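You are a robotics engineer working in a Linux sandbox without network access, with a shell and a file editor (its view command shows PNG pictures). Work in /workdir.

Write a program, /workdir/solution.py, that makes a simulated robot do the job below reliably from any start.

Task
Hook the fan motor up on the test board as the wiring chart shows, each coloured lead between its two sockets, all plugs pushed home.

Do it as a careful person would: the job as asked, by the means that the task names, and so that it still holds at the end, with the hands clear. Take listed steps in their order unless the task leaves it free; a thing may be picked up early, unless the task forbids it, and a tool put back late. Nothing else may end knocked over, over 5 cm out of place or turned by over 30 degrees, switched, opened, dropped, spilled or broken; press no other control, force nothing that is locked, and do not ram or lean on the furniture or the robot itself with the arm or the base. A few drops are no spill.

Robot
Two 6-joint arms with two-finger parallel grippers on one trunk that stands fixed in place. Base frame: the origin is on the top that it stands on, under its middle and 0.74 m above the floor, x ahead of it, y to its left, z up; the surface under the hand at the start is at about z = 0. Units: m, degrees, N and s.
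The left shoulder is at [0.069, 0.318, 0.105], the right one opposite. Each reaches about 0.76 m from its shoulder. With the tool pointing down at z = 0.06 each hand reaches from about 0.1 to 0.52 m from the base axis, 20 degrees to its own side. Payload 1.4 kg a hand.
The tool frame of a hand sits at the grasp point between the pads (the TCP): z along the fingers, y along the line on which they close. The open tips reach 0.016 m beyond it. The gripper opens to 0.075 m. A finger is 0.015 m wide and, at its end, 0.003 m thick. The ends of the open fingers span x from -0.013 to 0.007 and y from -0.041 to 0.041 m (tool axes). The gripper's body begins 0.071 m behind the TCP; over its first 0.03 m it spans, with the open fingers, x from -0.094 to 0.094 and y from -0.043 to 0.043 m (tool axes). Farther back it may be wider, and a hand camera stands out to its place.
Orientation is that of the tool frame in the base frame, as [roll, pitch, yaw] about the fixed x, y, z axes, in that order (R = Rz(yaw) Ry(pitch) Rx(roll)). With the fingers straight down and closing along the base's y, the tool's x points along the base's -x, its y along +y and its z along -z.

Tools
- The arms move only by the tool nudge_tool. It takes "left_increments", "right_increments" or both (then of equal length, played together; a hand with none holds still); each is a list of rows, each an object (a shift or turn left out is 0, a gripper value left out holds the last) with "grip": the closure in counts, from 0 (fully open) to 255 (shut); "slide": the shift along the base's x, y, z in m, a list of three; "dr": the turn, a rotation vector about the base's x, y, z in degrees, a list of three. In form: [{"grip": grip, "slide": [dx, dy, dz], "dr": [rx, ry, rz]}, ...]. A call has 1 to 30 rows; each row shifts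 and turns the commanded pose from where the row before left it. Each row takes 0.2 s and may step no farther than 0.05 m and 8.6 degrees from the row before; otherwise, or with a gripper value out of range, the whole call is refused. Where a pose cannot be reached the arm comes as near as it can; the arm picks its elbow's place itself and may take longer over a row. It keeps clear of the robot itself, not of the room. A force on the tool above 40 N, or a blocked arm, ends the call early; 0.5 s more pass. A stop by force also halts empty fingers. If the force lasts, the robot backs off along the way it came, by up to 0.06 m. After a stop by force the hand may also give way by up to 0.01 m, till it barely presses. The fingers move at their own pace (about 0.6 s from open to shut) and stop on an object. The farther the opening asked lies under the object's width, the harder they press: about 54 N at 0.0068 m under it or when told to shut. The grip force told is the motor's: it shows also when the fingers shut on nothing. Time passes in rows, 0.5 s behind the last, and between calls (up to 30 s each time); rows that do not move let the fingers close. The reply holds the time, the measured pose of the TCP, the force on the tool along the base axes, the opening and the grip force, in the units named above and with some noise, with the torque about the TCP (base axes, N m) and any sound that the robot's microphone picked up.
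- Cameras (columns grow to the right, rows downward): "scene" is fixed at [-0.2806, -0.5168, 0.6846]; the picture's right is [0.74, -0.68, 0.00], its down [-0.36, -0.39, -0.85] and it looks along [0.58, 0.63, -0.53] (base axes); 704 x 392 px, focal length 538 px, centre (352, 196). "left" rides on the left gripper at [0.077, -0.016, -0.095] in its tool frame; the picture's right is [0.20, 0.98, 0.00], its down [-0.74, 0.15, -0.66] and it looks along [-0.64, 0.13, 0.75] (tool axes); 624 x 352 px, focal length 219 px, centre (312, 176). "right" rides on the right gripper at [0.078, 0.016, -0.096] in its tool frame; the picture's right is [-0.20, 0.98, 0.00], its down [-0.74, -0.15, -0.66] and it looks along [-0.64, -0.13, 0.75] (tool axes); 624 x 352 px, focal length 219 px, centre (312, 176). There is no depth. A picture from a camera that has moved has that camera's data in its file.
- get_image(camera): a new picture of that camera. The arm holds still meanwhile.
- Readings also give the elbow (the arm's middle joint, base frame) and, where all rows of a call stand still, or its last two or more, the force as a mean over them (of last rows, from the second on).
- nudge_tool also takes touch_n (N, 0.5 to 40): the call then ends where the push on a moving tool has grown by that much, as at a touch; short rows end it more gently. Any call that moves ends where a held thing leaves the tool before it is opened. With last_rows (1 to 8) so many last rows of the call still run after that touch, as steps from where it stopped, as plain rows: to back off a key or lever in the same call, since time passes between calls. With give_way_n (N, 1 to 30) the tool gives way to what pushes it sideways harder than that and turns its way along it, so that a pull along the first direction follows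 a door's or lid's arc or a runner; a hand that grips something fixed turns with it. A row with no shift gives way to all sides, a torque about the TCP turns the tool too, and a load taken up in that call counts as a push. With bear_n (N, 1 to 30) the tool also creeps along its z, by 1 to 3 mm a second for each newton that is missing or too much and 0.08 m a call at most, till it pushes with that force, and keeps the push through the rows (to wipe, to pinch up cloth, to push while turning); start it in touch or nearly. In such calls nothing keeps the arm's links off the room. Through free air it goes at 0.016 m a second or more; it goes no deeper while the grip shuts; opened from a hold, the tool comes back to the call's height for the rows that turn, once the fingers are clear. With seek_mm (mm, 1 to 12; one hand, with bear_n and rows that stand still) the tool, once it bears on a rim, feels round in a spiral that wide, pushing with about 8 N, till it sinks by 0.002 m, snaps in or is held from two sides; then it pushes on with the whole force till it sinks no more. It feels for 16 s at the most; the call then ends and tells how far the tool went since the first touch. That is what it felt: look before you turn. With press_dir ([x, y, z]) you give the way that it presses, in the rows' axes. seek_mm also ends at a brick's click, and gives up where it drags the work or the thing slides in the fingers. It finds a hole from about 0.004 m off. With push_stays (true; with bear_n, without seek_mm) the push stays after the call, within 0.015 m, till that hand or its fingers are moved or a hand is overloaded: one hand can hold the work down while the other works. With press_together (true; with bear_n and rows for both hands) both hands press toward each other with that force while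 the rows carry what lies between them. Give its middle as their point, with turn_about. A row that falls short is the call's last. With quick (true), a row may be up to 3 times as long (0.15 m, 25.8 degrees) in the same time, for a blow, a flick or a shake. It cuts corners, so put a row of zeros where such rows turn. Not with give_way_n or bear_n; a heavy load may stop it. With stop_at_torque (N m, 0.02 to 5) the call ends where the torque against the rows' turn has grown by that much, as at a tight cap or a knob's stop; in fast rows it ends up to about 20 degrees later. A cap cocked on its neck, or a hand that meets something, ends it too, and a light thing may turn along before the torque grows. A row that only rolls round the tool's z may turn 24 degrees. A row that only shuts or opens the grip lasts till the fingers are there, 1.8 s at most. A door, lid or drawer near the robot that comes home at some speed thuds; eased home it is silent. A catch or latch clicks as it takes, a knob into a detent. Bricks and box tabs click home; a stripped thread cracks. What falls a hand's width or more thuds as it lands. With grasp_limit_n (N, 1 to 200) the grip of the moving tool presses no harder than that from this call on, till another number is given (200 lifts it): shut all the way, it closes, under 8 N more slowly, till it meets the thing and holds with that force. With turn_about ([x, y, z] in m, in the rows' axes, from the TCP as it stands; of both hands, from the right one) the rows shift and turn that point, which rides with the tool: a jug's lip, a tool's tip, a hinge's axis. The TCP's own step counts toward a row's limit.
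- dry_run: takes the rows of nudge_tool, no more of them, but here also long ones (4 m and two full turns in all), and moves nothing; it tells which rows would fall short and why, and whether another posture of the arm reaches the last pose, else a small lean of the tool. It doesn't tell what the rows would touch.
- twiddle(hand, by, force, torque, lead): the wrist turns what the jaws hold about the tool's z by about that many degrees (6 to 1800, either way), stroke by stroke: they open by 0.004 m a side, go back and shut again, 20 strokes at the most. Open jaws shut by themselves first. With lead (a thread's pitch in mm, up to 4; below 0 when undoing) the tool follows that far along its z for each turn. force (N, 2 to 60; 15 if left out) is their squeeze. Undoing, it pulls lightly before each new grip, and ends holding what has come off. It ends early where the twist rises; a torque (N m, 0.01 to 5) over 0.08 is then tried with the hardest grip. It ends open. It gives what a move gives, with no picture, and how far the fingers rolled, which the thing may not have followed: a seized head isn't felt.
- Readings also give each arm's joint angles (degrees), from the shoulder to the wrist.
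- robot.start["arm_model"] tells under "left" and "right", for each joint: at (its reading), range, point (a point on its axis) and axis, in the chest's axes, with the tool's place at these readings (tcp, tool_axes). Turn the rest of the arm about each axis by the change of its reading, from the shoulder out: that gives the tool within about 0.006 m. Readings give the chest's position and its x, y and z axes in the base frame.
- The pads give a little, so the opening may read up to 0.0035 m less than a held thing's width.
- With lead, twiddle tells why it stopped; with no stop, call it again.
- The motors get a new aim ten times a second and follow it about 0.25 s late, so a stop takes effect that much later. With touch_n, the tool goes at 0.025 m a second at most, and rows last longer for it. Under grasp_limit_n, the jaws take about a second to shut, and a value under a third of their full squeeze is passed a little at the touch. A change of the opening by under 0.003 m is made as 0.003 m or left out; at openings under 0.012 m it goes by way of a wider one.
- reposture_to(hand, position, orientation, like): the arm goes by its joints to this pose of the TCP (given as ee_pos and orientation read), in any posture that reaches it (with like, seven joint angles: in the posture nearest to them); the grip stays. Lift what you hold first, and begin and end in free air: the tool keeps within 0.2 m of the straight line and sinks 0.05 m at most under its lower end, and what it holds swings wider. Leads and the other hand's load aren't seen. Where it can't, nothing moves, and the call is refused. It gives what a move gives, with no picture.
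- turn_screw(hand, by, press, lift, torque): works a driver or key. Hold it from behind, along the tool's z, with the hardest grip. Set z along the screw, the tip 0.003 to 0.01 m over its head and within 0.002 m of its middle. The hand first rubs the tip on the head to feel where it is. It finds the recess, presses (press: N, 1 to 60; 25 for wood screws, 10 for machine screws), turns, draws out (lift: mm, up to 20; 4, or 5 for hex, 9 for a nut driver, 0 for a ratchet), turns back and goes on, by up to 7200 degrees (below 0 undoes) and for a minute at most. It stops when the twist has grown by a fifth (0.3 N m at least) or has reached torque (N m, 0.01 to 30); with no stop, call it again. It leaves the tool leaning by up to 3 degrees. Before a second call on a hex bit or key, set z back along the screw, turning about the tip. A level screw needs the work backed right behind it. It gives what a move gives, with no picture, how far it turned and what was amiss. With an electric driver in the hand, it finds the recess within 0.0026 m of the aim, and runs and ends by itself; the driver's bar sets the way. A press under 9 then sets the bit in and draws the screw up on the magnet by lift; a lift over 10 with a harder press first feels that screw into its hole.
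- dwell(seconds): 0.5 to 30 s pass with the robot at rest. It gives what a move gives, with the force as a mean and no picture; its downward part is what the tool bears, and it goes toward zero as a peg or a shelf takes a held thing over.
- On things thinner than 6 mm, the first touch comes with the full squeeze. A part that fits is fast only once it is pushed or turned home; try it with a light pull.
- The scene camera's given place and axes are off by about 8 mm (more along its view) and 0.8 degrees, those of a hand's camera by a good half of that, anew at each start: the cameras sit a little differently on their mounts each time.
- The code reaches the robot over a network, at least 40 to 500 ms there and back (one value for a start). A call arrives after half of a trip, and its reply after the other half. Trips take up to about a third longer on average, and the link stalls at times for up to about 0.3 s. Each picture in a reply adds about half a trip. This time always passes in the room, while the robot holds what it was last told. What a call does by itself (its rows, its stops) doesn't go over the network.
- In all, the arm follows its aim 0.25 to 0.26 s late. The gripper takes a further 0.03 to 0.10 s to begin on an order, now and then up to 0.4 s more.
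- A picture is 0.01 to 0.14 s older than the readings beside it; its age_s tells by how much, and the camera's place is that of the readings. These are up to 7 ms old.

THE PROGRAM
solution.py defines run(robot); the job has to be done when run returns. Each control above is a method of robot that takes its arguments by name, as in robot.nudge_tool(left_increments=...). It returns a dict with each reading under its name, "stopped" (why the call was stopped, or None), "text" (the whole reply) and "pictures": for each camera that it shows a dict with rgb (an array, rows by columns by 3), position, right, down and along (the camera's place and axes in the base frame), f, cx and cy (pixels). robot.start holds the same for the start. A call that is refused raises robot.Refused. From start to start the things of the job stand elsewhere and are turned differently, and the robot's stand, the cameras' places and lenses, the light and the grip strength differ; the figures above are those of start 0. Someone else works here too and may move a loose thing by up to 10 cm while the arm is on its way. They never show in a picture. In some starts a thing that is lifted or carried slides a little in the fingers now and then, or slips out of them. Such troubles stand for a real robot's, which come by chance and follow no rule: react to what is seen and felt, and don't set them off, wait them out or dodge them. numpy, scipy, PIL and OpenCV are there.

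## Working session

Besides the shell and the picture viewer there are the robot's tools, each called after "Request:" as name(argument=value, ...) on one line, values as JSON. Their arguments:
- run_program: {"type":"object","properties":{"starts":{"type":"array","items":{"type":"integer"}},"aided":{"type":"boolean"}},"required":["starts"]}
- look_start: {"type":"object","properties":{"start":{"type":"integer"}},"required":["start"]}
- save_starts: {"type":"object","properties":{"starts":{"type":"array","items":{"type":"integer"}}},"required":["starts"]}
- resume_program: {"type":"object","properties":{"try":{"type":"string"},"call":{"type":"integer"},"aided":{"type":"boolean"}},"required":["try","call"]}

Start 0 reads:
time_s: 0.0
left_ee_pos: [0.1912, 0.6308, 0.1123]
left_orientation: [179.1, 0.5, -179.7]
left_ft_force: [0.1, -0.1, -0.3]
left_moment: [0.01, 0.03, -0.01]
left_opening: 0.0749
left_grip_force: 0.2
left_joint angles: [-62.1, 21.8, 0.0, 81.3, 75.9, 90.0, -61.8]
left_elbow: [0.1151, 0.4041, 0.35]
right_ee_pos: [0.3986, -0.2953, 0.1204]
right_orientation: [179.7, -1.2, 179.6]
right_ft_force: [0.8, 0.9, -1.1]
right_moment: [0.0, 0.0, 0.01]
right_opening: 0.0749
right_grip_force: 0.1
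right_joint angles: [0.5, 26.1, 0.0, 73.7, 81.4, 89.7, 1.0]
right_elbow: [0.196, -0.2992, 0.342]
chest position: [-0.0, -0.0002, 0.105]
chest axes: [[1.0, 0.0, 0.0], [0.0, 1.0, 0.0], [0.0, 0.0, 1.0]]
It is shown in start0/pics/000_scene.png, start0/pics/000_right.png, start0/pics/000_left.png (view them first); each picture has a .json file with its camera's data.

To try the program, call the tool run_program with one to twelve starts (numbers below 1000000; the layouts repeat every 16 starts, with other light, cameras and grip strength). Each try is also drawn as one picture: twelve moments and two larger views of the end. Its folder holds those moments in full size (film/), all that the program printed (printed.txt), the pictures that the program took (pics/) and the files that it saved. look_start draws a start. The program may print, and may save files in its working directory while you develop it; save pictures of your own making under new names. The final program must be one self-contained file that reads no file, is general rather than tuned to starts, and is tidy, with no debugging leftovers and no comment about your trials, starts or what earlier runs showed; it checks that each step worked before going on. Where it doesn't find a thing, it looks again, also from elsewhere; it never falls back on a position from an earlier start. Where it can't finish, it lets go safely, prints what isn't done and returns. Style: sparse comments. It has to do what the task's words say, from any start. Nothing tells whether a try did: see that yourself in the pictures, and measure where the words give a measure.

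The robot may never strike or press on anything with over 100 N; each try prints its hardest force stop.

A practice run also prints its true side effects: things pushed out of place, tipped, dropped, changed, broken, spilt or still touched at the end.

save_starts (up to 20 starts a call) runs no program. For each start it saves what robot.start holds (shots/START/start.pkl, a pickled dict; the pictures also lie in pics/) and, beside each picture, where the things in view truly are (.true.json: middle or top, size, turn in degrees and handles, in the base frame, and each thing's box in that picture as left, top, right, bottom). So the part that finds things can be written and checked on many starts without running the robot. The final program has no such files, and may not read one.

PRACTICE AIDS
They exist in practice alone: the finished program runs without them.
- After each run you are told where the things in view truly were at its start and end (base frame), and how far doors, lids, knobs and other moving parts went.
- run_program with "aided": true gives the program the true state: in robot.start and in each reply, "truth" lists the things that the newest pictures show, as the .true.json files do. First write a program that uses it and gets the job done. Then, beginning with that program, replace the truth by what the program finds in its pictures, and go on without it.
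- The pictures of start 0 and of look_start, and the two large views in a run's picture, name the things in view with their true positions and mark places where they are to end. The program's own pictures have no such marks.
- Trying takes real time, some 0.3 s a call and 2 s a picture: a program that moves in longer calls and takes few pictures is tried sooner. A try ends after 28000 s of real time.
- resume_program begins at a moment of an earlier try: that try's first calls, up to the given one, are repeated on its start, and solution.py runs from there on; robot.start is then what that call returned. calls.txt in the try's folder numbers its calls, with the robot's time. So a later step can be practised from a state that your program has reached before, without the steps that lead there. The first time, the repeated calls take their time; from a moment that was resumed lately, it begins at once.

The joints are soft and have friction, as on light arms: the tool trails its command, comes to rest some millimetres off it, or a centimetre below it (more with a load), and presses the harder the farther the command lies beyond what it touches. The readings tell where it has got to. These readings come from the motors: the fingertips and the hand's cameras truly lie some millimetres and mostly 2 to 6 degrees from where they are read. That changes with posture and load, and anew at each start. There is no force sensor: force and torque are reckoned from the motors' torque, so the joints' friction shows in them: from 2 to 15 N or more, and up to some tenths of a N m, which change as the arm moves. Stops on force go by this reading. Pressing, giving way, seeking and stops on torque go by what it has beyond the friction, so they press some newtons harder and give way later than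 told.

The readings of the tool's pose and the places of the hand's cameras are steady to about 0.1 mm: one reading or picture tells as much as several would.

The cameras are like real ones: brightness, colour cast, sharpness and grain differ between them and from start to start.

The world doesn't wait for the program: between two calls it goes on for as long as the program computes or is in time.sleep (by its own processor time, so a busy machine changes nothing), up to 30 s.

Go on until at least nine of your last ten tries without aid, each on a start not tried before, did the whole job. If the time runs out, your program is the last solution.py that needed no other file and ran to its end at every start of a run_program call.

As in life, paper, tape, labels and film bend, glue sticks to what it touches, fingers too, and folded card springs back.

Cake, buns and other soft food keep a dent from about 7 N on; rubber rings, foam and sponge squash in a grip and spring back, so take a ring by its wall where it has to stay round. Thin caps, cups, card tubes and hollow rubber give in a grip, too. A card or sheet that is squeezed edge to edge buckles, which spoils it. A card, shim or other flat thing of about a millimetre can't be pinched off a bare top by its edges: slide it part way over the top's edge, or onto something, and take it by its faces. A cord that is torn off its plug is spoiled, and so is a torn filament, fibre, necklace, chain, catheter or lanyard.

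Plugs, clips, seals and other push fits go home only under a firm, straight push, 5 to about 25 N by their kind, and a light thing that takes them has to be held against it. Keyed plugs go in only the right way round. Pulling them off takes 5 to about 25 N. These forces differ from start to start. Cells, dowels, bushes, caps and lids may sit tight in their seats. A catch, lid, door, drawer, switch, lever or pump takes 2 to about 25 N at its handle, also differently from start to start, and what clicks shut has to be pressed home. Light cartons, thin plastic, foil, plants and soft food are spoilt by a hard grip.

```bash
cd /workdir; ls -laR . | head -50; cat start0/pics/*.json; nproc; free -g; python3 -c "import numpy, scipy, cv2, PIL; print(numpy.__version__, scipy.__version__, cv2.__version__, PIL.__version__)"; python3 --version; pip list 2>/dev/null
```

```text
.:
total 16
drwxr-xr-x  4 agent agent 4096 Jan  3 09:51 .
drwxr-xr-x 22 root  root  4096 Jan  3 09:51 ..
drwxr-xr-x  2 agent agent 4096 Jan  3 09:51 pics
drwxr-xr-x  3 agent agent 4096 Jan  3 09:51 start0

./pics:
total 8
drwxr-xr-x 2 agent agent 4096 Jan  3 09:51 .
drwxr-xr-x 4 agent agent 4096 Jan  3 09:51 ..

./start0:
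total 12
drwxr-xr-x 3 agent agent 4096 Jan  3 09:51 .
drwxr-xr-x 4 agent agent 4096 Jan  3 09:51 ..
drwxr-xr-x 2 agent agent 4096 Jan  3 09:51 pics

./start0/pics:
total 1068
drwxr-xr-x 2 agent agent   4096 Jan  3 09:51 .
drwxr-xr-x 3 agent agent   4096 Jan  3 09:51 ..
-rw-r--r-- 1 agent agent    198 Jan  1  1970 000_left.json
-rw-r--r-- 1 agent agent 317860 Jan  1  1970 000_left.png
-rw-r--r-- 1 agent agent    198 Jan  1  1970 000_right.json
-rw-r--r-- 1 agent agent 286043 Jan  1  1970 000_right.png
-rw-r--r-- 1 agent agent    199 Jan  1  1970 000_scene.json
-rw-r--r-- 1 agent agent 465565 Jan  1  1970 000_scene.png
{"position": [0.1137, 0.6142, 0.2071], "right": [-0.2086, 0.9779, 0.0144], "down": [0.7312, 0.1461, 0.6663], "along": [0.6495, 0.1495, -0.7455], "f": 219.2, "cx": 312.0, "cy": 176.0, "age_s": 0.019}{"position": [0.3225, -0.2801, 0.2192], "right": [0.2099, 0.9777, 0.0021], "down": [0.7502, -0.1624, 0.641], "along": [0.627, -0.1329, -0.7675], "f": 219.2, "cx": 312.0, "cy": 176.0, "age_s": 0.035}{"position": [-0.2806, -0.5168, 0.6846], "right": [0.7366, -0.6764, 0.0], "down": [-0.3554, -0.387, -0.8508], "along": [0.5755, 0.6267, -0.5254], "f": 538.5, "cx": 352.0, "cy": 196.0, "age_s": 0.076}2
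               total        used        free      shared  buff/cache   available
Mem:               3           0           3           0           0           3
Swap:              0           0           0
2.3.5 1.16.1 4.12.0 12.3.0
Python 3.13.15
```

View /workdir/start0/pics/000_scene.png

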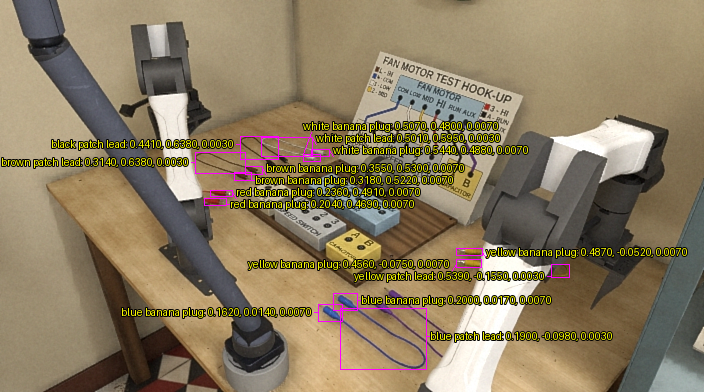

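View /workdir/start0/pics/000_right.png

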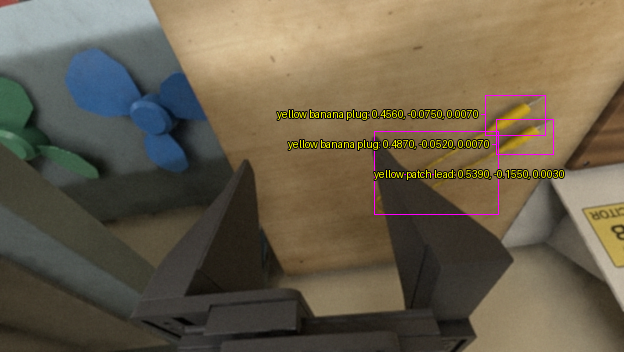

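View /workdir/start0/pics/000_left.png

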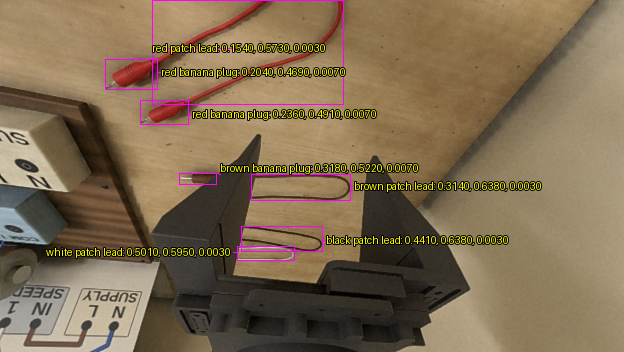

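Request:
save_starts(starts=[0,1,2,3,4,5,6,7,8,9,10,11,12,13,14,15])

```text
shots/0: start.pkl, pics/000_scene.true.json, pics/000_right.true.json, pics/000_left.true.json
shots/1: start.pkl, pics/000_scene.true.json, pics/000_right.true.json, pics/000_left.true.json
shots/2: start.pkl, pics/000_scene.true.json, pics/000_right.true.json, pics/000_left.true.json
shots/3: start.pkl, pics/000_scene.true.json, pics/000_right.true.json, pics/000_left.true.json
shots/4: start.pkl, pics/000_scene.true.json, pics/000_right.true.json, pics/000_left.true.json
shots/5: start.pkl, pics/000_scene.true.json, pics/000_right.true.json, pics/000_left.true.json
shots/6: start.pkl, pics/000_scene.true.json, pics/000_right.true.json, pics/000_left.true.json
shots/7: start.pkl, pics/000_scene.true.json, pics/000_right.true.json, pics/000_left.true.json
shots/8: start.pkl, pics/000_scene.true.json, pics/000_right.true.json, pics/000_left.true.json
shots/9: start.pkl, pics/000_scene.true.json, pics/000_right.true.json, pics/000_left.true.json
shots/10: start.pkl, pics/000_scene.true.json, pics/000_right.true.json, pics/000_left.true.json
shots/11: start.pkl, pics/000_scene.true.json, pics/000_right.true.json, pics/000_left.true.json
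shots/12: start.pkl, pics/000_scene.true.json, pics/000_right.true.json, pics/000_left.true.json
shots/13: start.pkl, pics/000_scene.true.json, pics/000_right.true.json, pics/000_left.true.json
shots/14: start.pkl, pics/000_scene.true.json, pics/000_right.true.json, pics/000_left.true.json
shots/15: start.pkl, pics/000_scene.true.json, pics/000_right.true.json, pics/000_left.true.json
```

Request:
look_start(start=1)

```text
time_s: 0.0
left_ee_pos: [0.19, 0.6309, 0.1121]
left_orientation: [179.1, 0.1, -179.7]
left_ft_force: [0.5, -0.4, -0.3]
left_moment: [0.08, -0.01, 0.0]
left_opening: 0.075
left_grip_force: 0.1
left_joint angles: [-62.1, 21.9, 0.0, 81.4, 75.9, 90.3, -61.9]
left_elbow: [0.115, 0.4049, 0.3499]
right_ee_pos: [0.3982, -0.2943, 0.1193]
right_orientation: [179.4, -1.2, 179.8]
right_ft_force: [-0.3, 0.5, -1.2]
right_moment: [0.05, -0.05, -0.02]
right_opening: 0.075
right_grip_force: 0.0
right_joint angles: [0.6, 25.9, 0.0, 74.1, 81.1, 89.4, 0.8]
right_elbow: [0.195, -0.299, 0.342]
chest position: [0.0, -0.0001, 0.105]
chest axes: [[1.0, 0.0, 0.0], [0.0, 1.0, 0.0], [0.0, 0.0, 1.0]]
pictures: runs/002_start1/pics/000_scene.png, runs/002_start1/pics/000_right.png, runs/002_start1/pics/000_left.png
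```

```bash
cd /workdir; ls -R shots/0 runs; cat shots/0/pics/000_scene.true.json; echo; cat shots/0/pics/000_left.true.json; echo; python3 -c "
import pickle
d=pickle.load(open('shots/0/start.pkl','rb'))
for k,v in d.items():
    if k=='pictures':
        for c,p in v.items(): print(c,{kk:(vv if kk!='rgb' else vv.shape) for kk,vv in p.items()})
    else: print(k,repr(v))
"
```

```text
runs:
002_start1

runs/002_start1:
pics

runs/002_start1/pics:
000_left.json
000_left.png
000_right.json
000_right.png
000_scene.json
000_scene.png

shots/0:
pics
start.pkl

shots/0/pics:
000_left.json
000_left.png
000_left.true.json
000_right.json
000_right.png
000_right.true.json
000_scene.json
000_scene.png
000_scene.true.json
{"time_s": 0.0, "things": [{"name": "brown patch lead", "centre": [0.314, 0.638, 0.003], "corners": [[0.286, 0.704, 0.002], [0.313, 0.549, 0.007], [0.35, 0.557, 0.007], [0.315, 0.712, 0.002]], "top_z": 0.007, "box": [195, 152, 245, 173]}, {"name": "brown banana plug", "centre": [0.318, 0.522, 0.007], "size": [0.013, 0.013, 0.055], "yaw": 7.0, "tilt": 90, "foot_top_z": [0.0, 0.013], "box": [234, 172, 251, 180]}, {"name": "brown banana plug", "centre": [0.355, 0.53, 0.007], "size": [0.013, 0.013, 0.055], "yaw": -161.0, "tilt": 90, "foot_top_z": [0.0, 0.013], "box": [245, 166, 262, 174]}, {"name": "blue patch lead", "centre": [0.19, -0.098, 0.003], "corners": [[0.165, -0.013, 0.007], [0.182, -0.169, 0.002], [0.209, -0.168, 0.002], [0.202, -0.011, 0.007]], "top_z": 0.007, "box": [340, 308, 426, 369]}, {"name": "blue banana plug", "centre": [0.162, 0.014, 0.007], "size": [0.013, 0.013, 0.055], "yaw": -172.0, "tilt": 90, "foot_top_z": [0.0, 0.013], "box": [318, 304, 342, 321]}, {"name": "blue banana plug", "centre": [0.2, 0.017, 0.007], "size": [0.013, 0.013, 0.055],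 "yaw": 3.0, "tilt": 90, "foot_top_z": [0.0, 0.013], "box": [333, 293, 357, 310]}, {"name": "white patch lead", "centre": [0.501, 0.595, 0.003], "corners": [[0.472, 0.661, 0.002], [0.501, 0.506, 0.007], [0.538, 0.515, 0.007], [0.501, 0.67, 0.002]], "top_z": 0.007, "box": [261, 137, 312, 156]}, {"name": "white banana plug", "centre": [0.507, 0.48, 0.007], "size": [0.013, 0.013, 0.055], "yaw": 8.0, "tilt": 90, "foot_top_z": [0.0, 0.013], "box": [303, 154, 320, 161]}, {"name": "white banana plug", "centre": [0.544, 0.488, 0.007], "size": [0.013, 0.013, 0.055], "yaw": -160.0, "tilt": 90, "foot_top_z": [0.0, 0.013], "box": [311, 149, 329, 156]}, {"name": "yellow patch lead", "centre": [0.539, -0.155, 0.003], "corners": [[0.473, -0.097, 0.007], [0.57, -0.221, 0.002], [0.593, -0.204, 0.002], [0.503, -0.075, 0.007]], "top_z": 0.007, "box": [551, 264, 569, 277]}, {"name": "yellow banana plug", "centre": [0.456, -0.075, 0.007], "size": [0.013, 0.013, 0.055], "yaw": -143.0, "tilt": 90, "foot_top_z": [0.0, 0.013], "box": [456, 259, 481, 267]}, {"name": "yellow banana plug", "centre": [0.487, -0.052, 0.007], "size": [0.013, 0.013, 0.055], "yaw": 35.0, "tilt": 90, "foot_top_z": [0.0, 0.013], "box": [456, 248, 482, 255]}, {"name": "red patch lead", "centre": [0.154, 0.573, 0.003], "corners": [[0.1, 0.622, 0.002], [0.189, 0.491, 0.007], [0.22, 0.513, 0.007], [0.121, 0.638, 0.002]], "top_z": 0.007}, {"name": "red banana plug", "centre": [0.204, 0.469, 0.007], "size": [0.013, 0.013, 0.055], "yaw": 35.0, "tilt": 90, "foot_top_z": [0.0, 0.013], "box": [204, 198, 226, 205]}, {"name": "red banana plug", "centre": [0.236, 0.491, 0.007], "size": [0.013, 0.013, 0.055], "yaw": -144.0, "tilt": 90, "foot_top_z": [0.0, 0.013], "box": [210, 190, 232, 196]}, {"name": "black patch lead", "centre": [0.441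, 0.638, 0.003], "corners": [[0.412, 0.554, 0.007], [0.45, 0.55, 0.007], [0.465, 0.709, 0.002], [0.434, 0.71, 0.002]], "top_z": 0.007, "box": [240, 136, 278, 159]}]}
{"time_s": 0.0, "things": [{"name": "brown patch lead", "centre": [0.314, 0.638, 0.003], "corners": [[0.286, 0.704, 0.002], [0.313, 0.549, 0.007], [0.35, 0.557, 0.007], [0.315, 0.712, 0.002]], "top_z": 0.007, "box": [251, 174, 350, 200]}, {"name": "brown banana plug", "centre": [0.318, 0.522, 0.007], "size": [0.013, 0.013, 0.055], "yaw": 7.0, "tilt": 90, "foot_top_z": [0.0, 0.013], "box": [179, 173, 216, 184]}, {"name": "brown banana plug", "centre": [0.355, 0.53, 0.007], "size": [0.013, 0.013, 0.055], "yaw": -161.0, "tilt": 90, "foot_top_z": [0.0, 0.013]}, {"name": "blue patch lead", "centre": [0.19, -0.098, 0.003], "corners": [[0.165, -0.013, 0.007], [0.182, -0.169, 0.002], [0.209, -0.168, 0.002], [0.202, -0.011, 0.007]], "top_z": 0.007}, {"name": "blue banana plug", "centre": [0.162, 0.014, 0.007], "size": [0.013, 0.013, 0.055], "yaw": -172.0, "tilt": 90, "foot_top_z": [0.0, 0.013]}, {"name": "blue banana plug", "centre": [0.2, 0.017, 0.007], "size": [0.013, 0.013, 0.055], "yaw": 3.0, "tilt": 90, "foot_top_z": [0.0, 0.013]}, {"name": "white patch lead", "centre": [0.501, 0.595, 0.003], "corners": [[0.472, 0.661, 0.002], [0.501, 0.506, 0.007], [0.538, 0.515, 0.007], [0.501, 0.67, 0.002]], "top_z": 0.007, "box": [237, 246, 294, 260]}, {"name": "white banana plug", "centre": [0.507, 0.48, 0.007], "size": [0.013, 0.013, 0.055], "yaw": 8.0, "tilt": 90, "foot_top_z": [0.0, 0.013]}, {"name": "white banana plug", "centre": [0.544, 0.488, 0.007], "size": [0.013, 0.013, 0.055], "yaw": -160.0, "tilt": 90, "foot_top_z": [0.0, 0.013]}, {"name": "yellow patch lead", "centre": [0.539, -0.155, 0.003], "corners": [[0.473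, -0.097, 0.007], [0.57, -0.221, 0.002], [0.593, -0.204, 0.002], [0.503, -0.075, 0.007]], "top_z": 0.007}, {"name": "yellow banana plug", "centre": [0.456, -0.075, 0.007], "size": [0.013, 0.013, 0.055], "yaw": -143.0, "tilt": 90, "foot_top_z": [0.0, 0.013]}, {"name": "yellow banana plug", "centre": [0.487, -0.052, 0.007], "size": [0.013, 0.013, 0.055], "yaw": 35.0, "tilt": 90, "foot_top_z": [0.0, 0.013]}, {"name": "red patch lead", "centre": [0.154, 0.573, 0.003], "corners": [[0.1, 0.622, 0.002], [0.189, 0.491, 0.007], [0.22, 0.513, 0.007], [0.121, 0.638, 0.002]], "top_z": 0.007, "box": [152, 0, 343, 104]}, {"name": "red banana plug", "centre": [0.204, 0.469, 0.007], "size": [0.013, 0.013, 0.055], "yaw": 35.0, "tilt": 90, "foot_top_z": [0.0, 0.013], "box": [105, 59, 157, 89]}, {"name": "red banana plug", "centre": [0.236, 0.491, 0.007], "size": [0.013, 0.013, 0.055], "yaw": -144.0, "tilt": 90, "foot_top_z": [0.0, 0.013], "box": [140, 100, 188, 124]}, {"name": "black patch lead", "centre": [0.441, 0.638, 0.003], "corners": [[0.412, 0.554, 0.007], [0.45, 0.55, 0.007], [0.465, 0.709, 0.002], [0.434, 0.71, 0.002]], "top_z": 0.007, "box": [241, 226, 322, 251]}]}
stopped None
text 'time_s: 0.0\nleft_ee_pos: [0.1912, 0.6308, 0.1123]\nleft_orientation: [179.1, 0.5, -179.7]\nleft_ft_force: [0.1, -0.1, -0.3]\nleft_moment: [0.01, 0.03, -0.01]\nleft_opening: 0.0749\nleft_grip_force: 0.2\nleft_joint angles: [-62.1, 21.8, 0.0, 81.3, 75.9, 90.0, -61.8]\nleft_elbow: [0.1151, 0.4041, 0.35]\nright_ee_pos: [0.3986, -0.2953, 0.1204]\nright_orientation: [179.7, -1.2, 179.6]\nright_ft_force: [0.8, 0.9, -1.1]\nright_moment: [0.0, 0.0, 0.01]\nright_opening: 0.0749\nright_grip_force: 0.1\nright_joint angles: [0.5, 26.1, 0.0, 73.7, 81.4, 89.7, 1.0]\nright_elbow: [0.196, -0.2992, 0.342]\nchest position: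 [-0.0, -0.0002, 0.105]\nchest axes: [[1.0, 0.0, 0.0], [0.0, 1.0, 0.0], [0.0, 0.0, 1.0]]'
time_s 0.0
left_ee_pos [0.1912, 0.6308, 0.1123]
left_orientation [179.1, 0.5, -179.7]
left_ft_force [0.1, -0.1, -0.3]
left_moment [0.01, 0.03, -0.01]
left_opening 0.0749
left_grip_force 0.2
left_joint angles [-62.1, 21.8, 0.0, 81.3, 75.9, 90.0, -61.8]
left_elbow [0.1151, 0.4041, 0.35]
right_ee_pos [0.3986, -0.2953, 0.1204]
right_orientation [179.7, -1.2, 179.6]
right_ft_force [0.8, 0.9, -1.1]
right_moment [0.0, 0.0, 0.01]
right_opening 0.0749
right_grip_force 0.1
right_joint angles [0.5, 26.1, 0.0, 73.7, 81.4, 89.7, 1.0]
right_elbow [0.196, -0.2992, 0.342]
chest position [-0.0, -0.0002, 0.105]
chest axes [[1.0, 0.0, 0.0], [0.0, 1.0, 0.0], [0.0, 0.0, 1.0]]
scene {'position': array([-0.2806, -0.5168,  0.6846]), 'right': array([ 0.7366, -0.6764,  0.    ]), 'down': array([-0.3554, -0.387 , -0.8508]), 'along': array([ 0.5755,  0.6267, -0.5254]), 'f': 538.5, 'cx': 352.0, 'cy': 196.0, 'age_s': 0.076, 'rgb': (392, 704, 3)}
right {'position': array([ 0.3225, -0.2801,  0.2192]), 'right': array([0.2099, 0.9777, 0.0021]), 'down': array([ 0.7502, -0.1624,  0.641 ]), 'along': array([ 0.627 , -0.1329, -0.7675]), 'f': 219.2, 'cx': 312.0, 'cy': 176.0, 'age_s': 0.035, 'rgb': (352, 624, 3)}
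left {'position': array([0.1137, 0.6142, 0.2071]), 'right': array([-0.2086,  0.9779,  0.0144]), 'down': array([0.7312, 0.1461, 0.6663]), 'along': array([ 0.6495,  0.1495, -0.7455]), 'f': 219.2, 'cx': 312.0, 'cy': 176.0, 'age_s': 0.019, 'rgb': (352, 624, 3)}
arm_model {'left': {'at': [-62.1, 21.82, 0.0, 81.28, 75.88, 89.97, -61.79], 'range': [[-148.0, 173.0], [-88.0, 118.0], [0.0, 0.0], [2.0, 175.0], [-88.0, 88.0], [2.0, 178.0], [-118.0, 118.0]], 'point': [[0.06, 0.3, -0.0409], [0.0694, 0.3177, 0.0], [0.0694, 0.3177, 0.0], [0.1153, 0.4044, 0.2451], [0.2333, 0.6273, 0.248], [0.2524, 0.6634, 0.1747], [0.2342, 0.629, 0.1388]], 'axis': [[0.0, 0.0, -1.0], [-0.8838, 0.4679, 0.0], [0.0, 0.0, 0.0], [-0.8838, 0.4679, 0.0], [-0.8838, 0.4679, 0.0], [0.4678, 0.8836, 0.0178], [-0.0088, -0.0155, 0.9998]], 'slides': [False, False, False, False, False, False, False], 'tcp': [0.1913, 0.6308, 0.0074], 'tool_axes': [[-0.9999, -0.0053, -0.0088], [-0.0054, 0.9999, 0.0154], [0.0088, 0.0155, -0.9998]]}, 'right': {'at': [0.52, 26.06, 0.0, 73.72, 81.4, 89.68, 0.95], 'range': [[-148.0, 173.0], [-88.0, 118.0], [0.0, 0.0], [2.0, 175.0], [-88.0, 88.0], [2.0, 178.0], [-118.0, 118.0]], 'point': [[0.06, -0.3, -0.0409], [0.08, -0.2998, 0.0], [0.08, -0.2998, 0.0], [0.196, -0.2987, 0.2372], [0.4476, -0.2965, 0.2547], [0.4856, -0.2961, 0.1799], [0.4453, -0.2963, 0.1454]], 'axis': [[0.0, 0.0, 1.0], [-0.0091, 1.0, 0.0], [0.0, 0.0, 0.0], [-0.0091, 1.0, 0.0], [-0.0091, 1.0, 0.0], [-0.9997, -0.0091, 0.0207], [-0.0207, 0.0054, -0.9998]], 'slides': [False, False, False, False, False, False, False], 'tcp': [0.3986, -0.2953, 0.0154], 'tool_axes': [[-0.9998, 0.0076, 0.0208], [0.0077, 1.0, 0.0053], [-0.0207, 0.0054, -0.9998]]}}
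```

View /workdir/runs/002_start1/pics/000_scene.png

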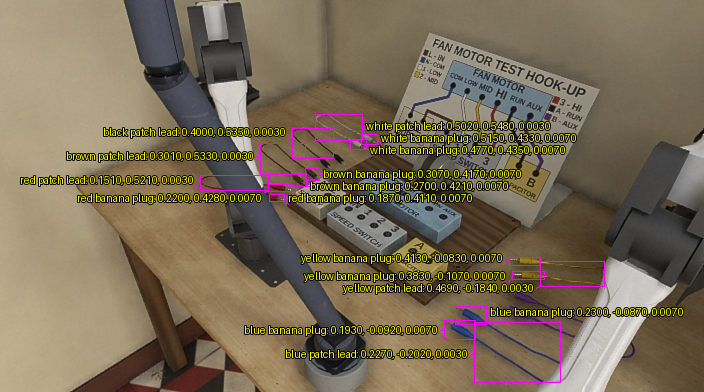

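```bash
cd /workdir; mkdir -p tmp; cat > mont.py <<'E'
import pickle, numpy as np, cv2, sys
ims=[pickle.load(open(f'shots/{i}/start.pkl','rb'))['pictures']['scene']['rgb'] for i in range(16)]
for k in range(4):
    a=ims[4*k:4*k+4]
    m=np.vstack([np.hstack(a[:2]),np.hstack(a[2:])])
    cv2.imwrite(f'tmp/m{k}.png',m[...,::-1])
im=ims[0][30:300,180:560]
cv2.imwrite('tmp/z0.png',cv2.resize(im,None,fx=4,fy=4,interpolation=cv2.INTER_CUBIC)[...,::-1])
E
python3 mont.py
```

```text
(no output)
```

View /workdir/tmp/z0.png

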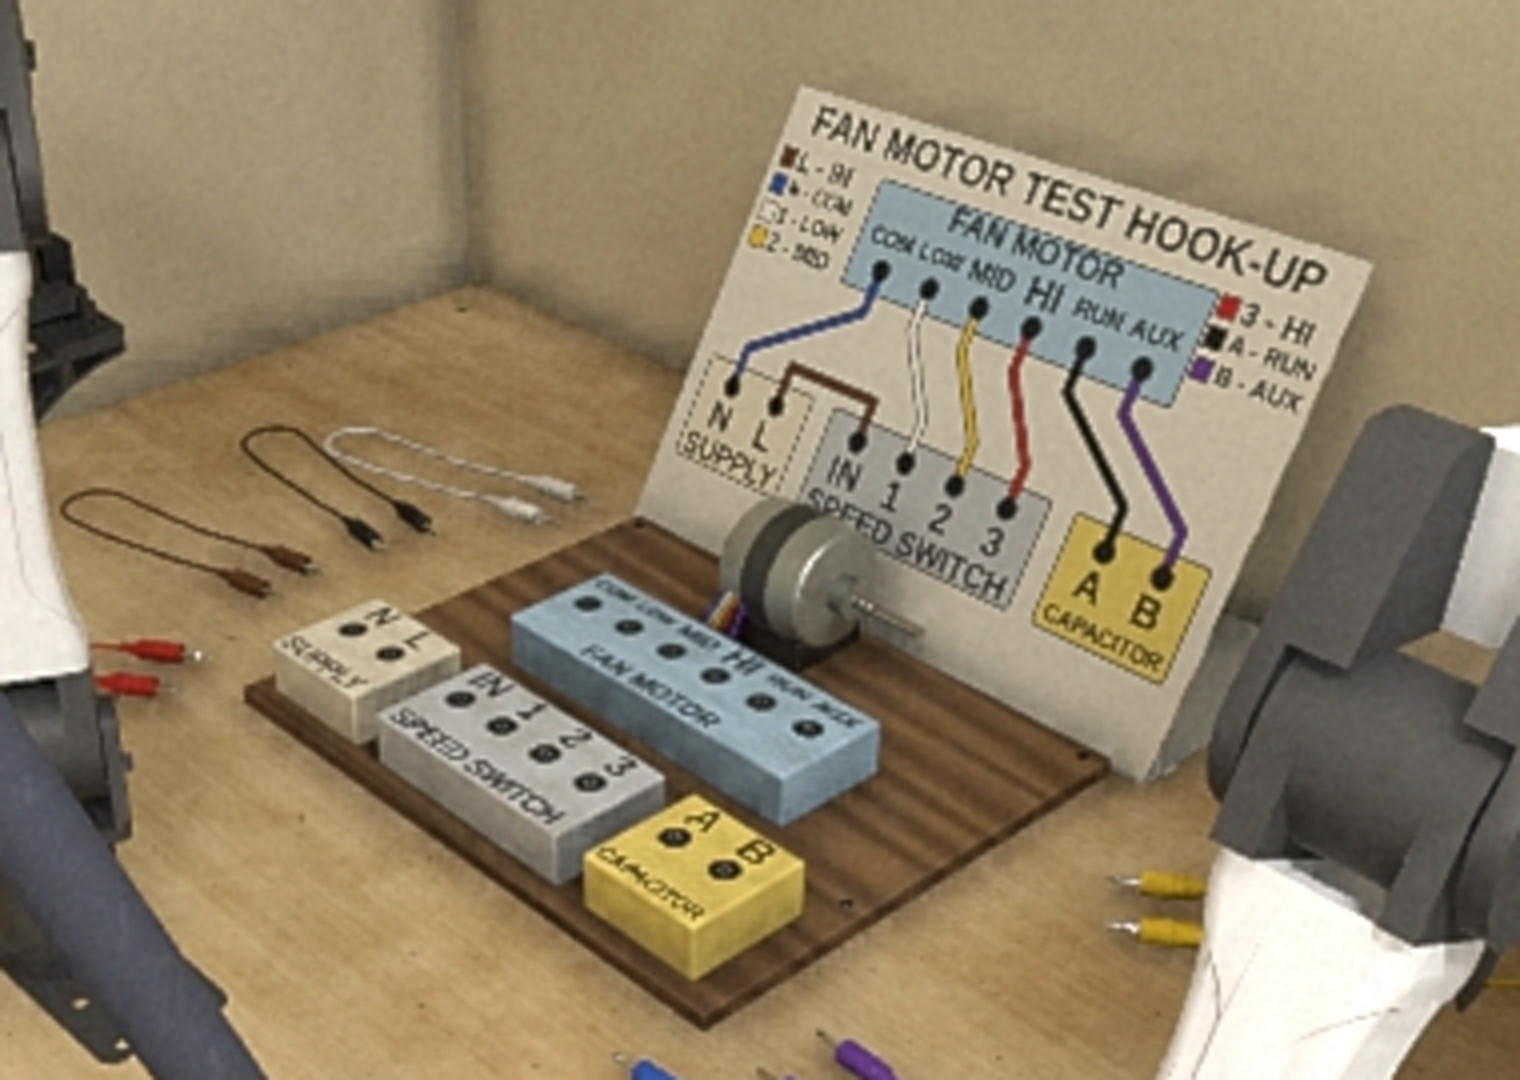

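View /workdir/tmp/m0.png

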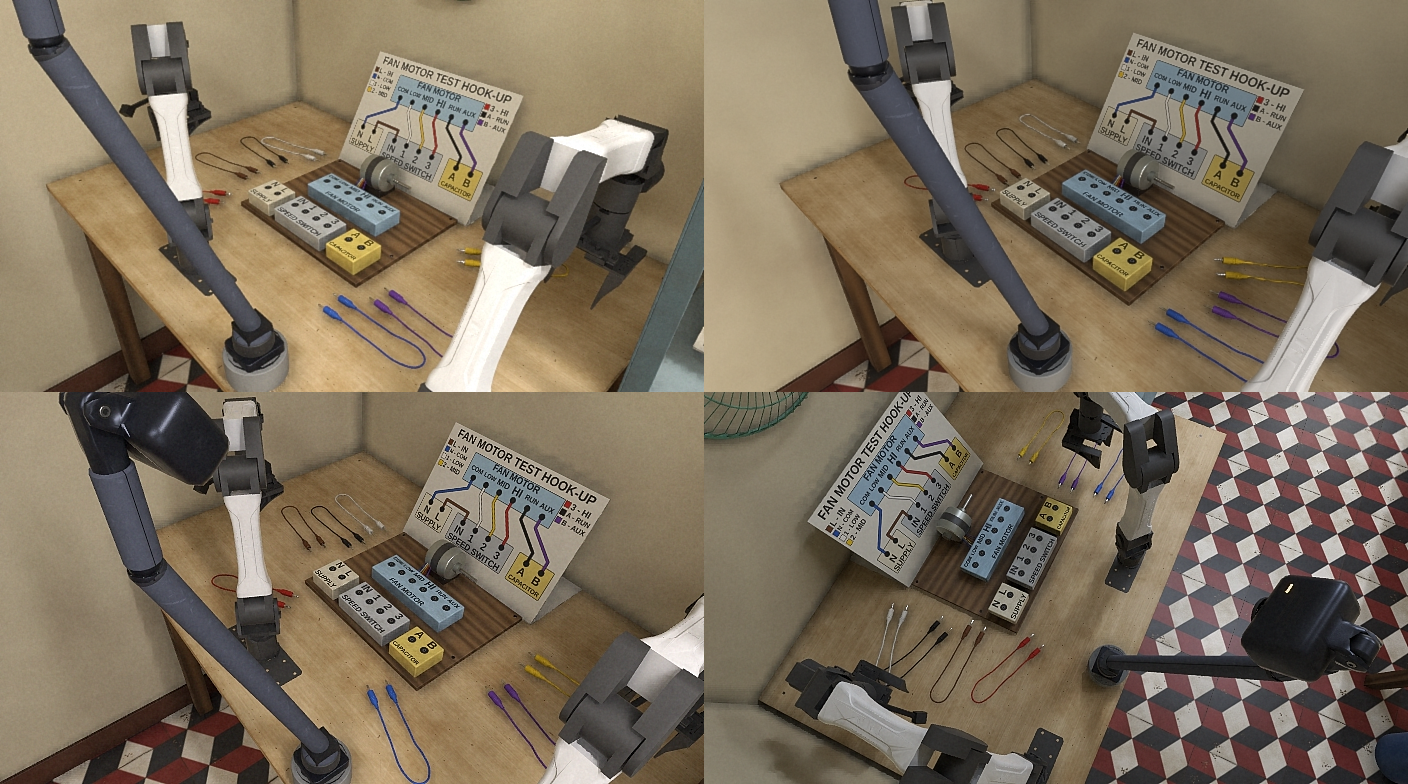

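View /workdir/tmp/m1.png

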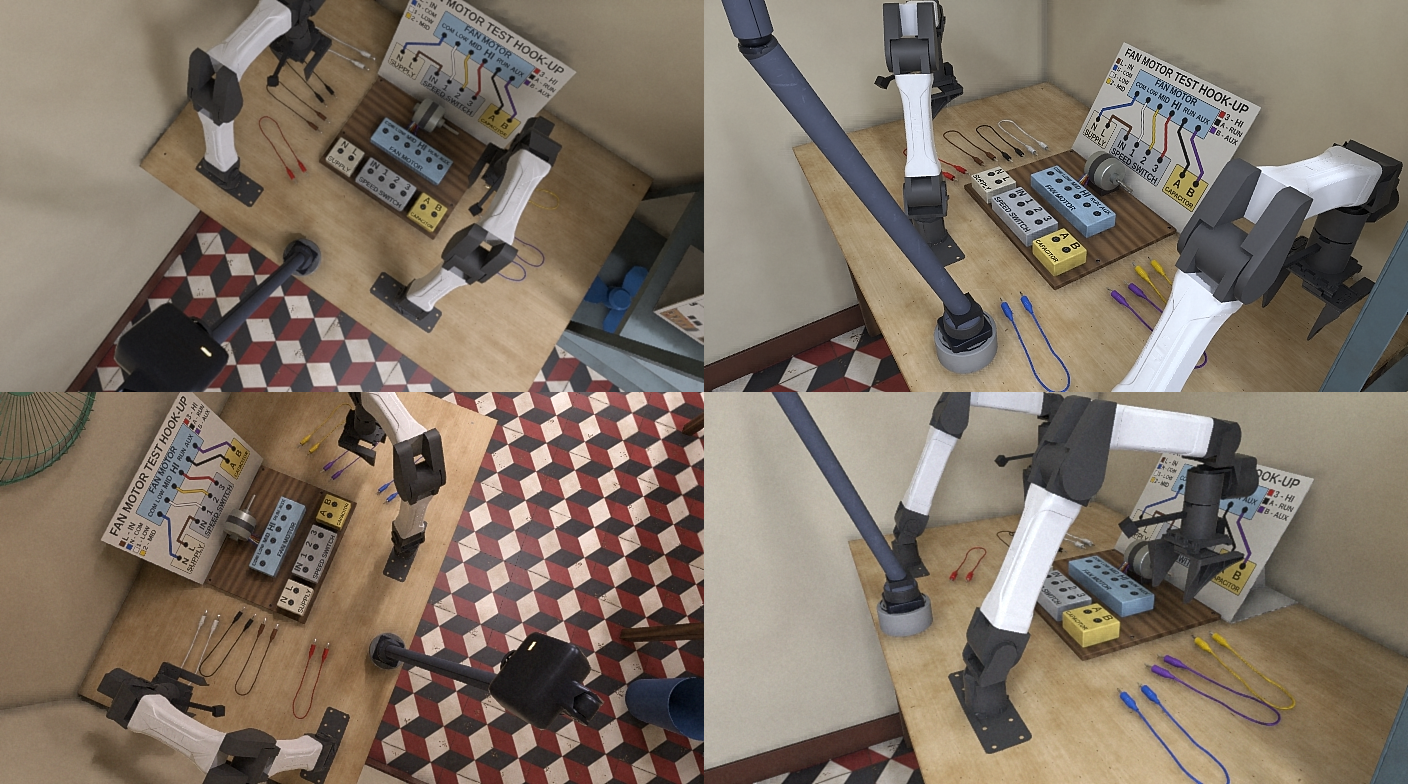

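View /workdir/tmp/m2.png

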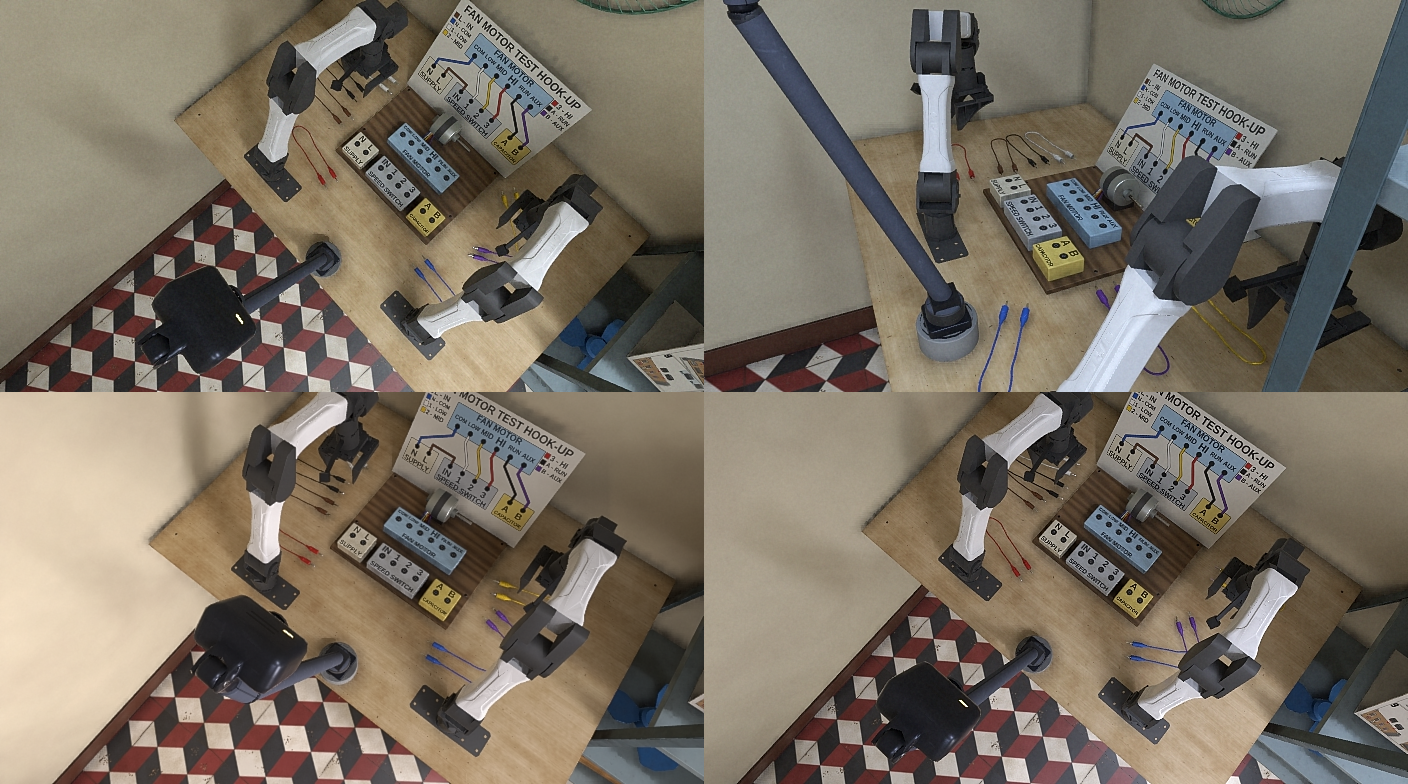

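View /workdir/tmp/m3.png

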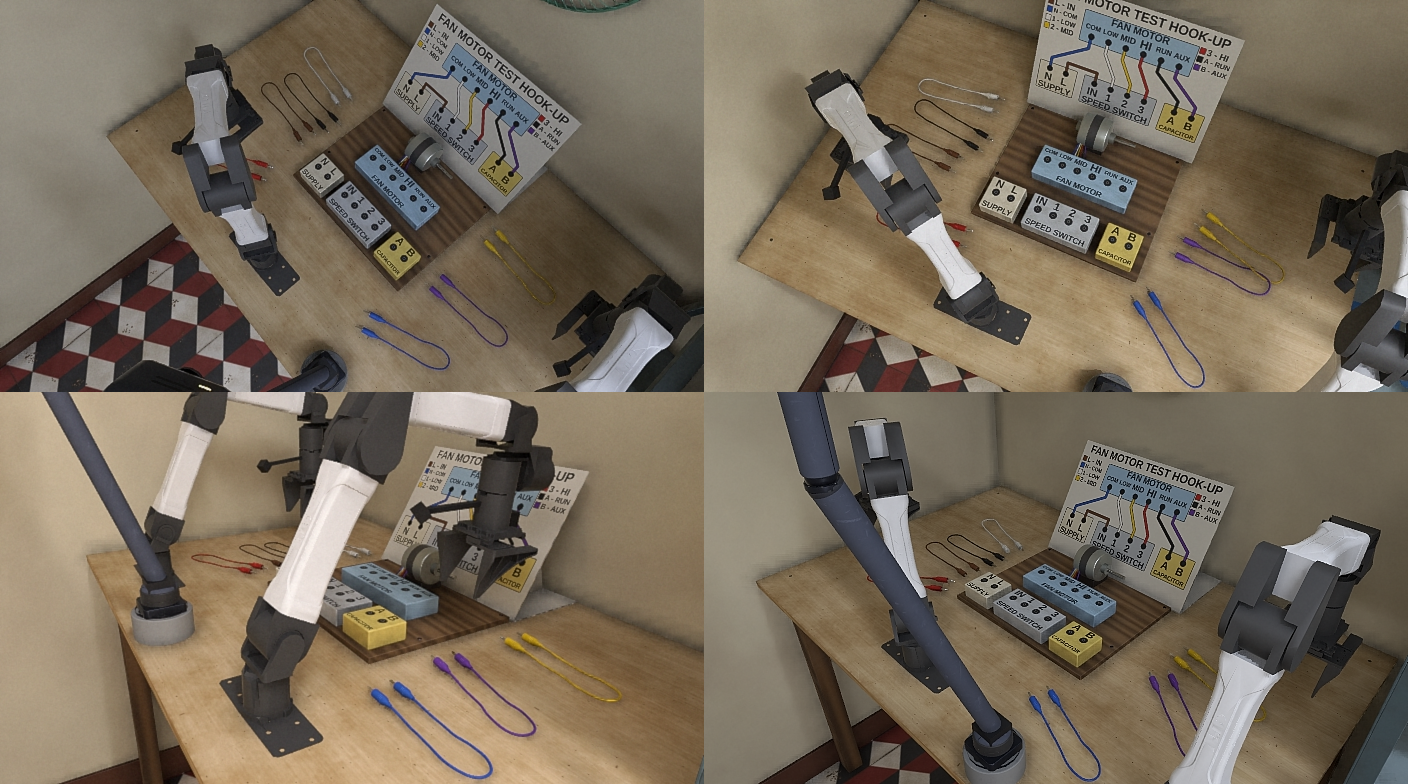

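```bash
cd /workdir; cat > lst.py <<'E'
import pickle, json, numpy as np
np.set_printoptions(precision=3,suppress=True)
names=set()
for i in range(16):
    d=pickle.load(open(f'shots/{i}/start.pkl','rb'))
    T={}
    for c in ['scene','left','right']:
        for t in json.load(open(f'shots/{i}/pics/000_{c}.true.json'))['things']:
            T[(t['name'],tuple(t['centre']))]=t; names.add(t['name'])
    print(i,'L',d['left_ee_pos'],'R',d['right_ee_pos'],'cam',d['pictures']['scene']['position'],d['pictures']['scene']['f'],d['pictures']['left']['f'],d['pictures']['right']['f'])
    print('   ',' '.join(f"{k[0].split()[0][:3]}({k[1][0]:.2f},{k[1][1]:.2f})" for k,t in sorted(T.items()) if 'plug' in k[0]))
print(names)
E
python3 lst.py
```

```text
0 L [0.1912, 0.6308, 0.1123] R [0.3986, -0.2953, 0.1204] cam [-0.281 -0.517  0.685] 538.5 219.2 219.2
    blu(0.16,0.01) blu(0.20,0.02) bro(0.32,0.52) bro(0.35,0.53) red(0.20,0.47) red(0.24,0.49) whi(0.51,0.48) whi(0.54,0.49) yel(0.46,-0.07) yel(0.49,-0.05)
1 L [0.19, 0.6309, 0.1121] R [0.3982, -0.2943, 0.1193] cam [-0.333 -0.381  0.727] 518.2 219.2 219.2
    blu(0.19,-0.09) blu(0.23,-0.09) bro(0.27,0.42) bro(0.31,0.42) red(0.19,0.41) red(0.22,0.43) whi(0.48,0.43) whi(0.52,0.43) yel(0.38,-0.11) yel(0.41,-0.08)
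2 L [0.1906, 0.6294, 0.113] R [0.3978, -0.2943, 0.1209] cam [-0.237 -0.39   0.862] 532.0 219.2 219.2
    blu(0.17,0.07) blu(0.20,0.06) bro(0.32,0.53) bro(0.36,0.52) red(0.16,0.39) red(0.19,0.41) whi(0.49,0.48) whi(0.53,0.48) yel(0.46,-0.07) yel(0.49,-0.07)
3 L [0.3933, 0.2944, 0.1151] R [0.2305, -0.5002, 0.1187] cam [0.068 0.176 1.08 ] 424.8 219.2 219.2
    blu(0.18,-0.45) blu(0.22,-0.45) bro(0.32,0.07) bro(0.36,0.06) red(0.18,0.04) red(0.21,0.03) whi(0.53,0.10) whi(0.56,0.11) yel(0.43,-0.46) yel(0.47,-0.47)
4 L [0.3964, 0.2945, 0.1136] R [0.3987, -0.2938, 0.1194] cam [ 0.085 -0.103  1.113] 400.6 219.2 219.2
    bla(0.40,0.22) bla(0.43,0.21) bro(0.32,0.19) bro(0.36,0.19) red(0.17,0.16) red(0.20,0.14) whi(0.55,0.18) whi(0.59,0.19) yel(0.46,-0.33) yel(0.49,-0.32)
5 L [0.1902, 0.6301, 0.1125] R [0.3987, -0.2952, 0.1204] cam [-0.198 -0.553  0.735] 526.1 219.2 219.2
    blu(0.09,0.04) blu(0.13,0.03) bro(0.27,0.50) bro(0.31,0.50) red(0.18,0.47) red(0.22,0.49) whi(0.41,0.47) whi(0.45,0.48) yel(0.36,-0.02) yel(0.40,-0.03)
6 L [0.3973, 0.2947, 0.1151] R [0.2287, -0.5021, 0.1193] cam [0.104 0.04  1.131] 398.3 219.2 219.2
    blu(0.16,-0.42) blu(0.19,-0.44) bro(0.31,0.07) bro(0.35,0.07) red(0.16,0.07) red(0.20,0.07) whi(0.48,0.12) whi(0.52,0.12) yel(0.43,-0.48) yel(0.47,-0.49)
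7 L [0.3999, 0.2949, 0.1147] R [0.3981, -0.2949, 0.1205] cam [-0.103 -0.889  0.499] 492.3 219.2 219.2
    bla(0.40,0.18) blu(0.25,-0.39) blu(0.29,-0.39) bro(0.36,0.21) red(0.14,0.15) red(0.17,0.14) whi(0.49,0.19) whi(0.52,0.20) yel(0.46,-0.32) yel(0.49,-0.33)
8 L [0.3984, 0.2952, 0.1146] R [0.398, -0.2947, 0.1197] cam [ 0.044 -0.077  1.105] 376.3 219.2 219.2
    blu(0.17,-0.21) blu(0.21,-0.21) bro(0.32,0.28) bro(0.35,0.28) red(0.15,0.18) red(0.19,0.17) whi(0.49,0.27) whi(0.53,0.27) yel(0.51,-0.23) yel(0.54,-0.25)
9 L [0.1904, 0.631, 0.1119] R [0.3985, -0.2948, 0.1205] cam [-0.106 -0.641  0.686] 520.6 219.2 219.2
    blu(0.10,0.02) blu(0.14,-0.00) bro(0.27,0.50) bro(0.30,0.49) red(0.15,0.51) red(0.19,0.51) whi(0.43,0.50) whi(0.47,0.50) yel(0.42,-0.07) yel(0.46,-0.06)
10 L [0.3955, 0.2948, 0.1216] R [0.3977, -0.2947, 0.1203] cam [-0.125 -0.143  1.098] 430.8 219.2 219.2
    blu(0.16,-0.18) blu(0.19,-0.17) bro(0.32,0.30) bro(0.36,0.31) red(0.17,0.24) red(0.21,0.25) whi(0.49,0.33) whi(0.53,0.31) yel(0.41,-0.23) yel(0.45,-0.22)
11 L [0.398, 0.2948, 0.113] R [0.3975, -0.2939, 0.1199] cam [ 0.004 -0.089  1.14 ] 403.1 219.2 219.2
    blu(0.17,-0.21) blu(0.20,-0.20) bro(0.33,0.30) bro(0.36,0.30) red(0.14,0.19) red(0.18,0.18) whi(0.48,0.28) whi(0.52,0.29) yel(0.49,-0.27) yel(0.53,-0.26)
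12 L [0.1602, 0.5368, 0.1211] R [0.398, -0.2945, 0.1197] cam [ 0.013 -0.084  1.169] 502.3 219.2 219.2
    blu(0.13,0.01) blu(0.17,0.02) bro(0.32,0.50) bro(0.36,0.50) red(0.17,0.47) red(0.20,0.49) whi(0.47,0.52) whi(0.51,0.51) yel(0.48,-0.03) yel(0.52,-0.03)
13 L [0.1886, 0.6295, 0.1106] R [0.3978, -0.2945, 0.1203] cam [-0.087  0.053  1.13 ] 538.5 219.2 219.2
    blu(0.20,0.01) blu(0.23,-0.01) bro(0.32,0.53) bro(0.36,0.52) red(0.17,0.42) red(0.20,0.42) whi(0.50,0.51) whi(0.54,0.51) yel(0.41,-0.07) yel(0.45,-0.07)
14 L [0.3983, 0.2946, 0.1154] R [0.3979, -0.2946, 0.1201] cam [-0.175 -0.876  0.423] 538.5 219.2 219.2
    blu(0.20,-0.36) blu(0.24,-0.36) bro(0.32,0.23) bro(0.35,0.23) red(0.24,0.21) red(0.27,0.23) whi(0.51,0.20) whi(0.55,0.20) yel(0.48,-0.34) yel(0.52,-0.34)
15 L [0.189, 0.6318, 0.1147] R [0.3961, -0.2944, 0.1228] cam [-0.345 -0.455  0.741] 538.5 219.2 219.2
    blu(0.14,0.05) blu(0.17,0.04) bro(0.32,0.49) bro(0.35,0.49) red(0.23,0.48) red(0.26,0.50) whi(0.47,0.50) whi(0.51,0.49) yel(0.42,-0.08) yel(0.46,-0.09)
{'blue banana plug', 'red patch lead', 'red banana plug', 'white patch lead', 'black patch lead', 'white banana plug', 'blue patch lead', 'brown banana plug', 'yellow patch lead', 'brown patch lead', 'yellow banana plug', 'black banana plug'}
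```

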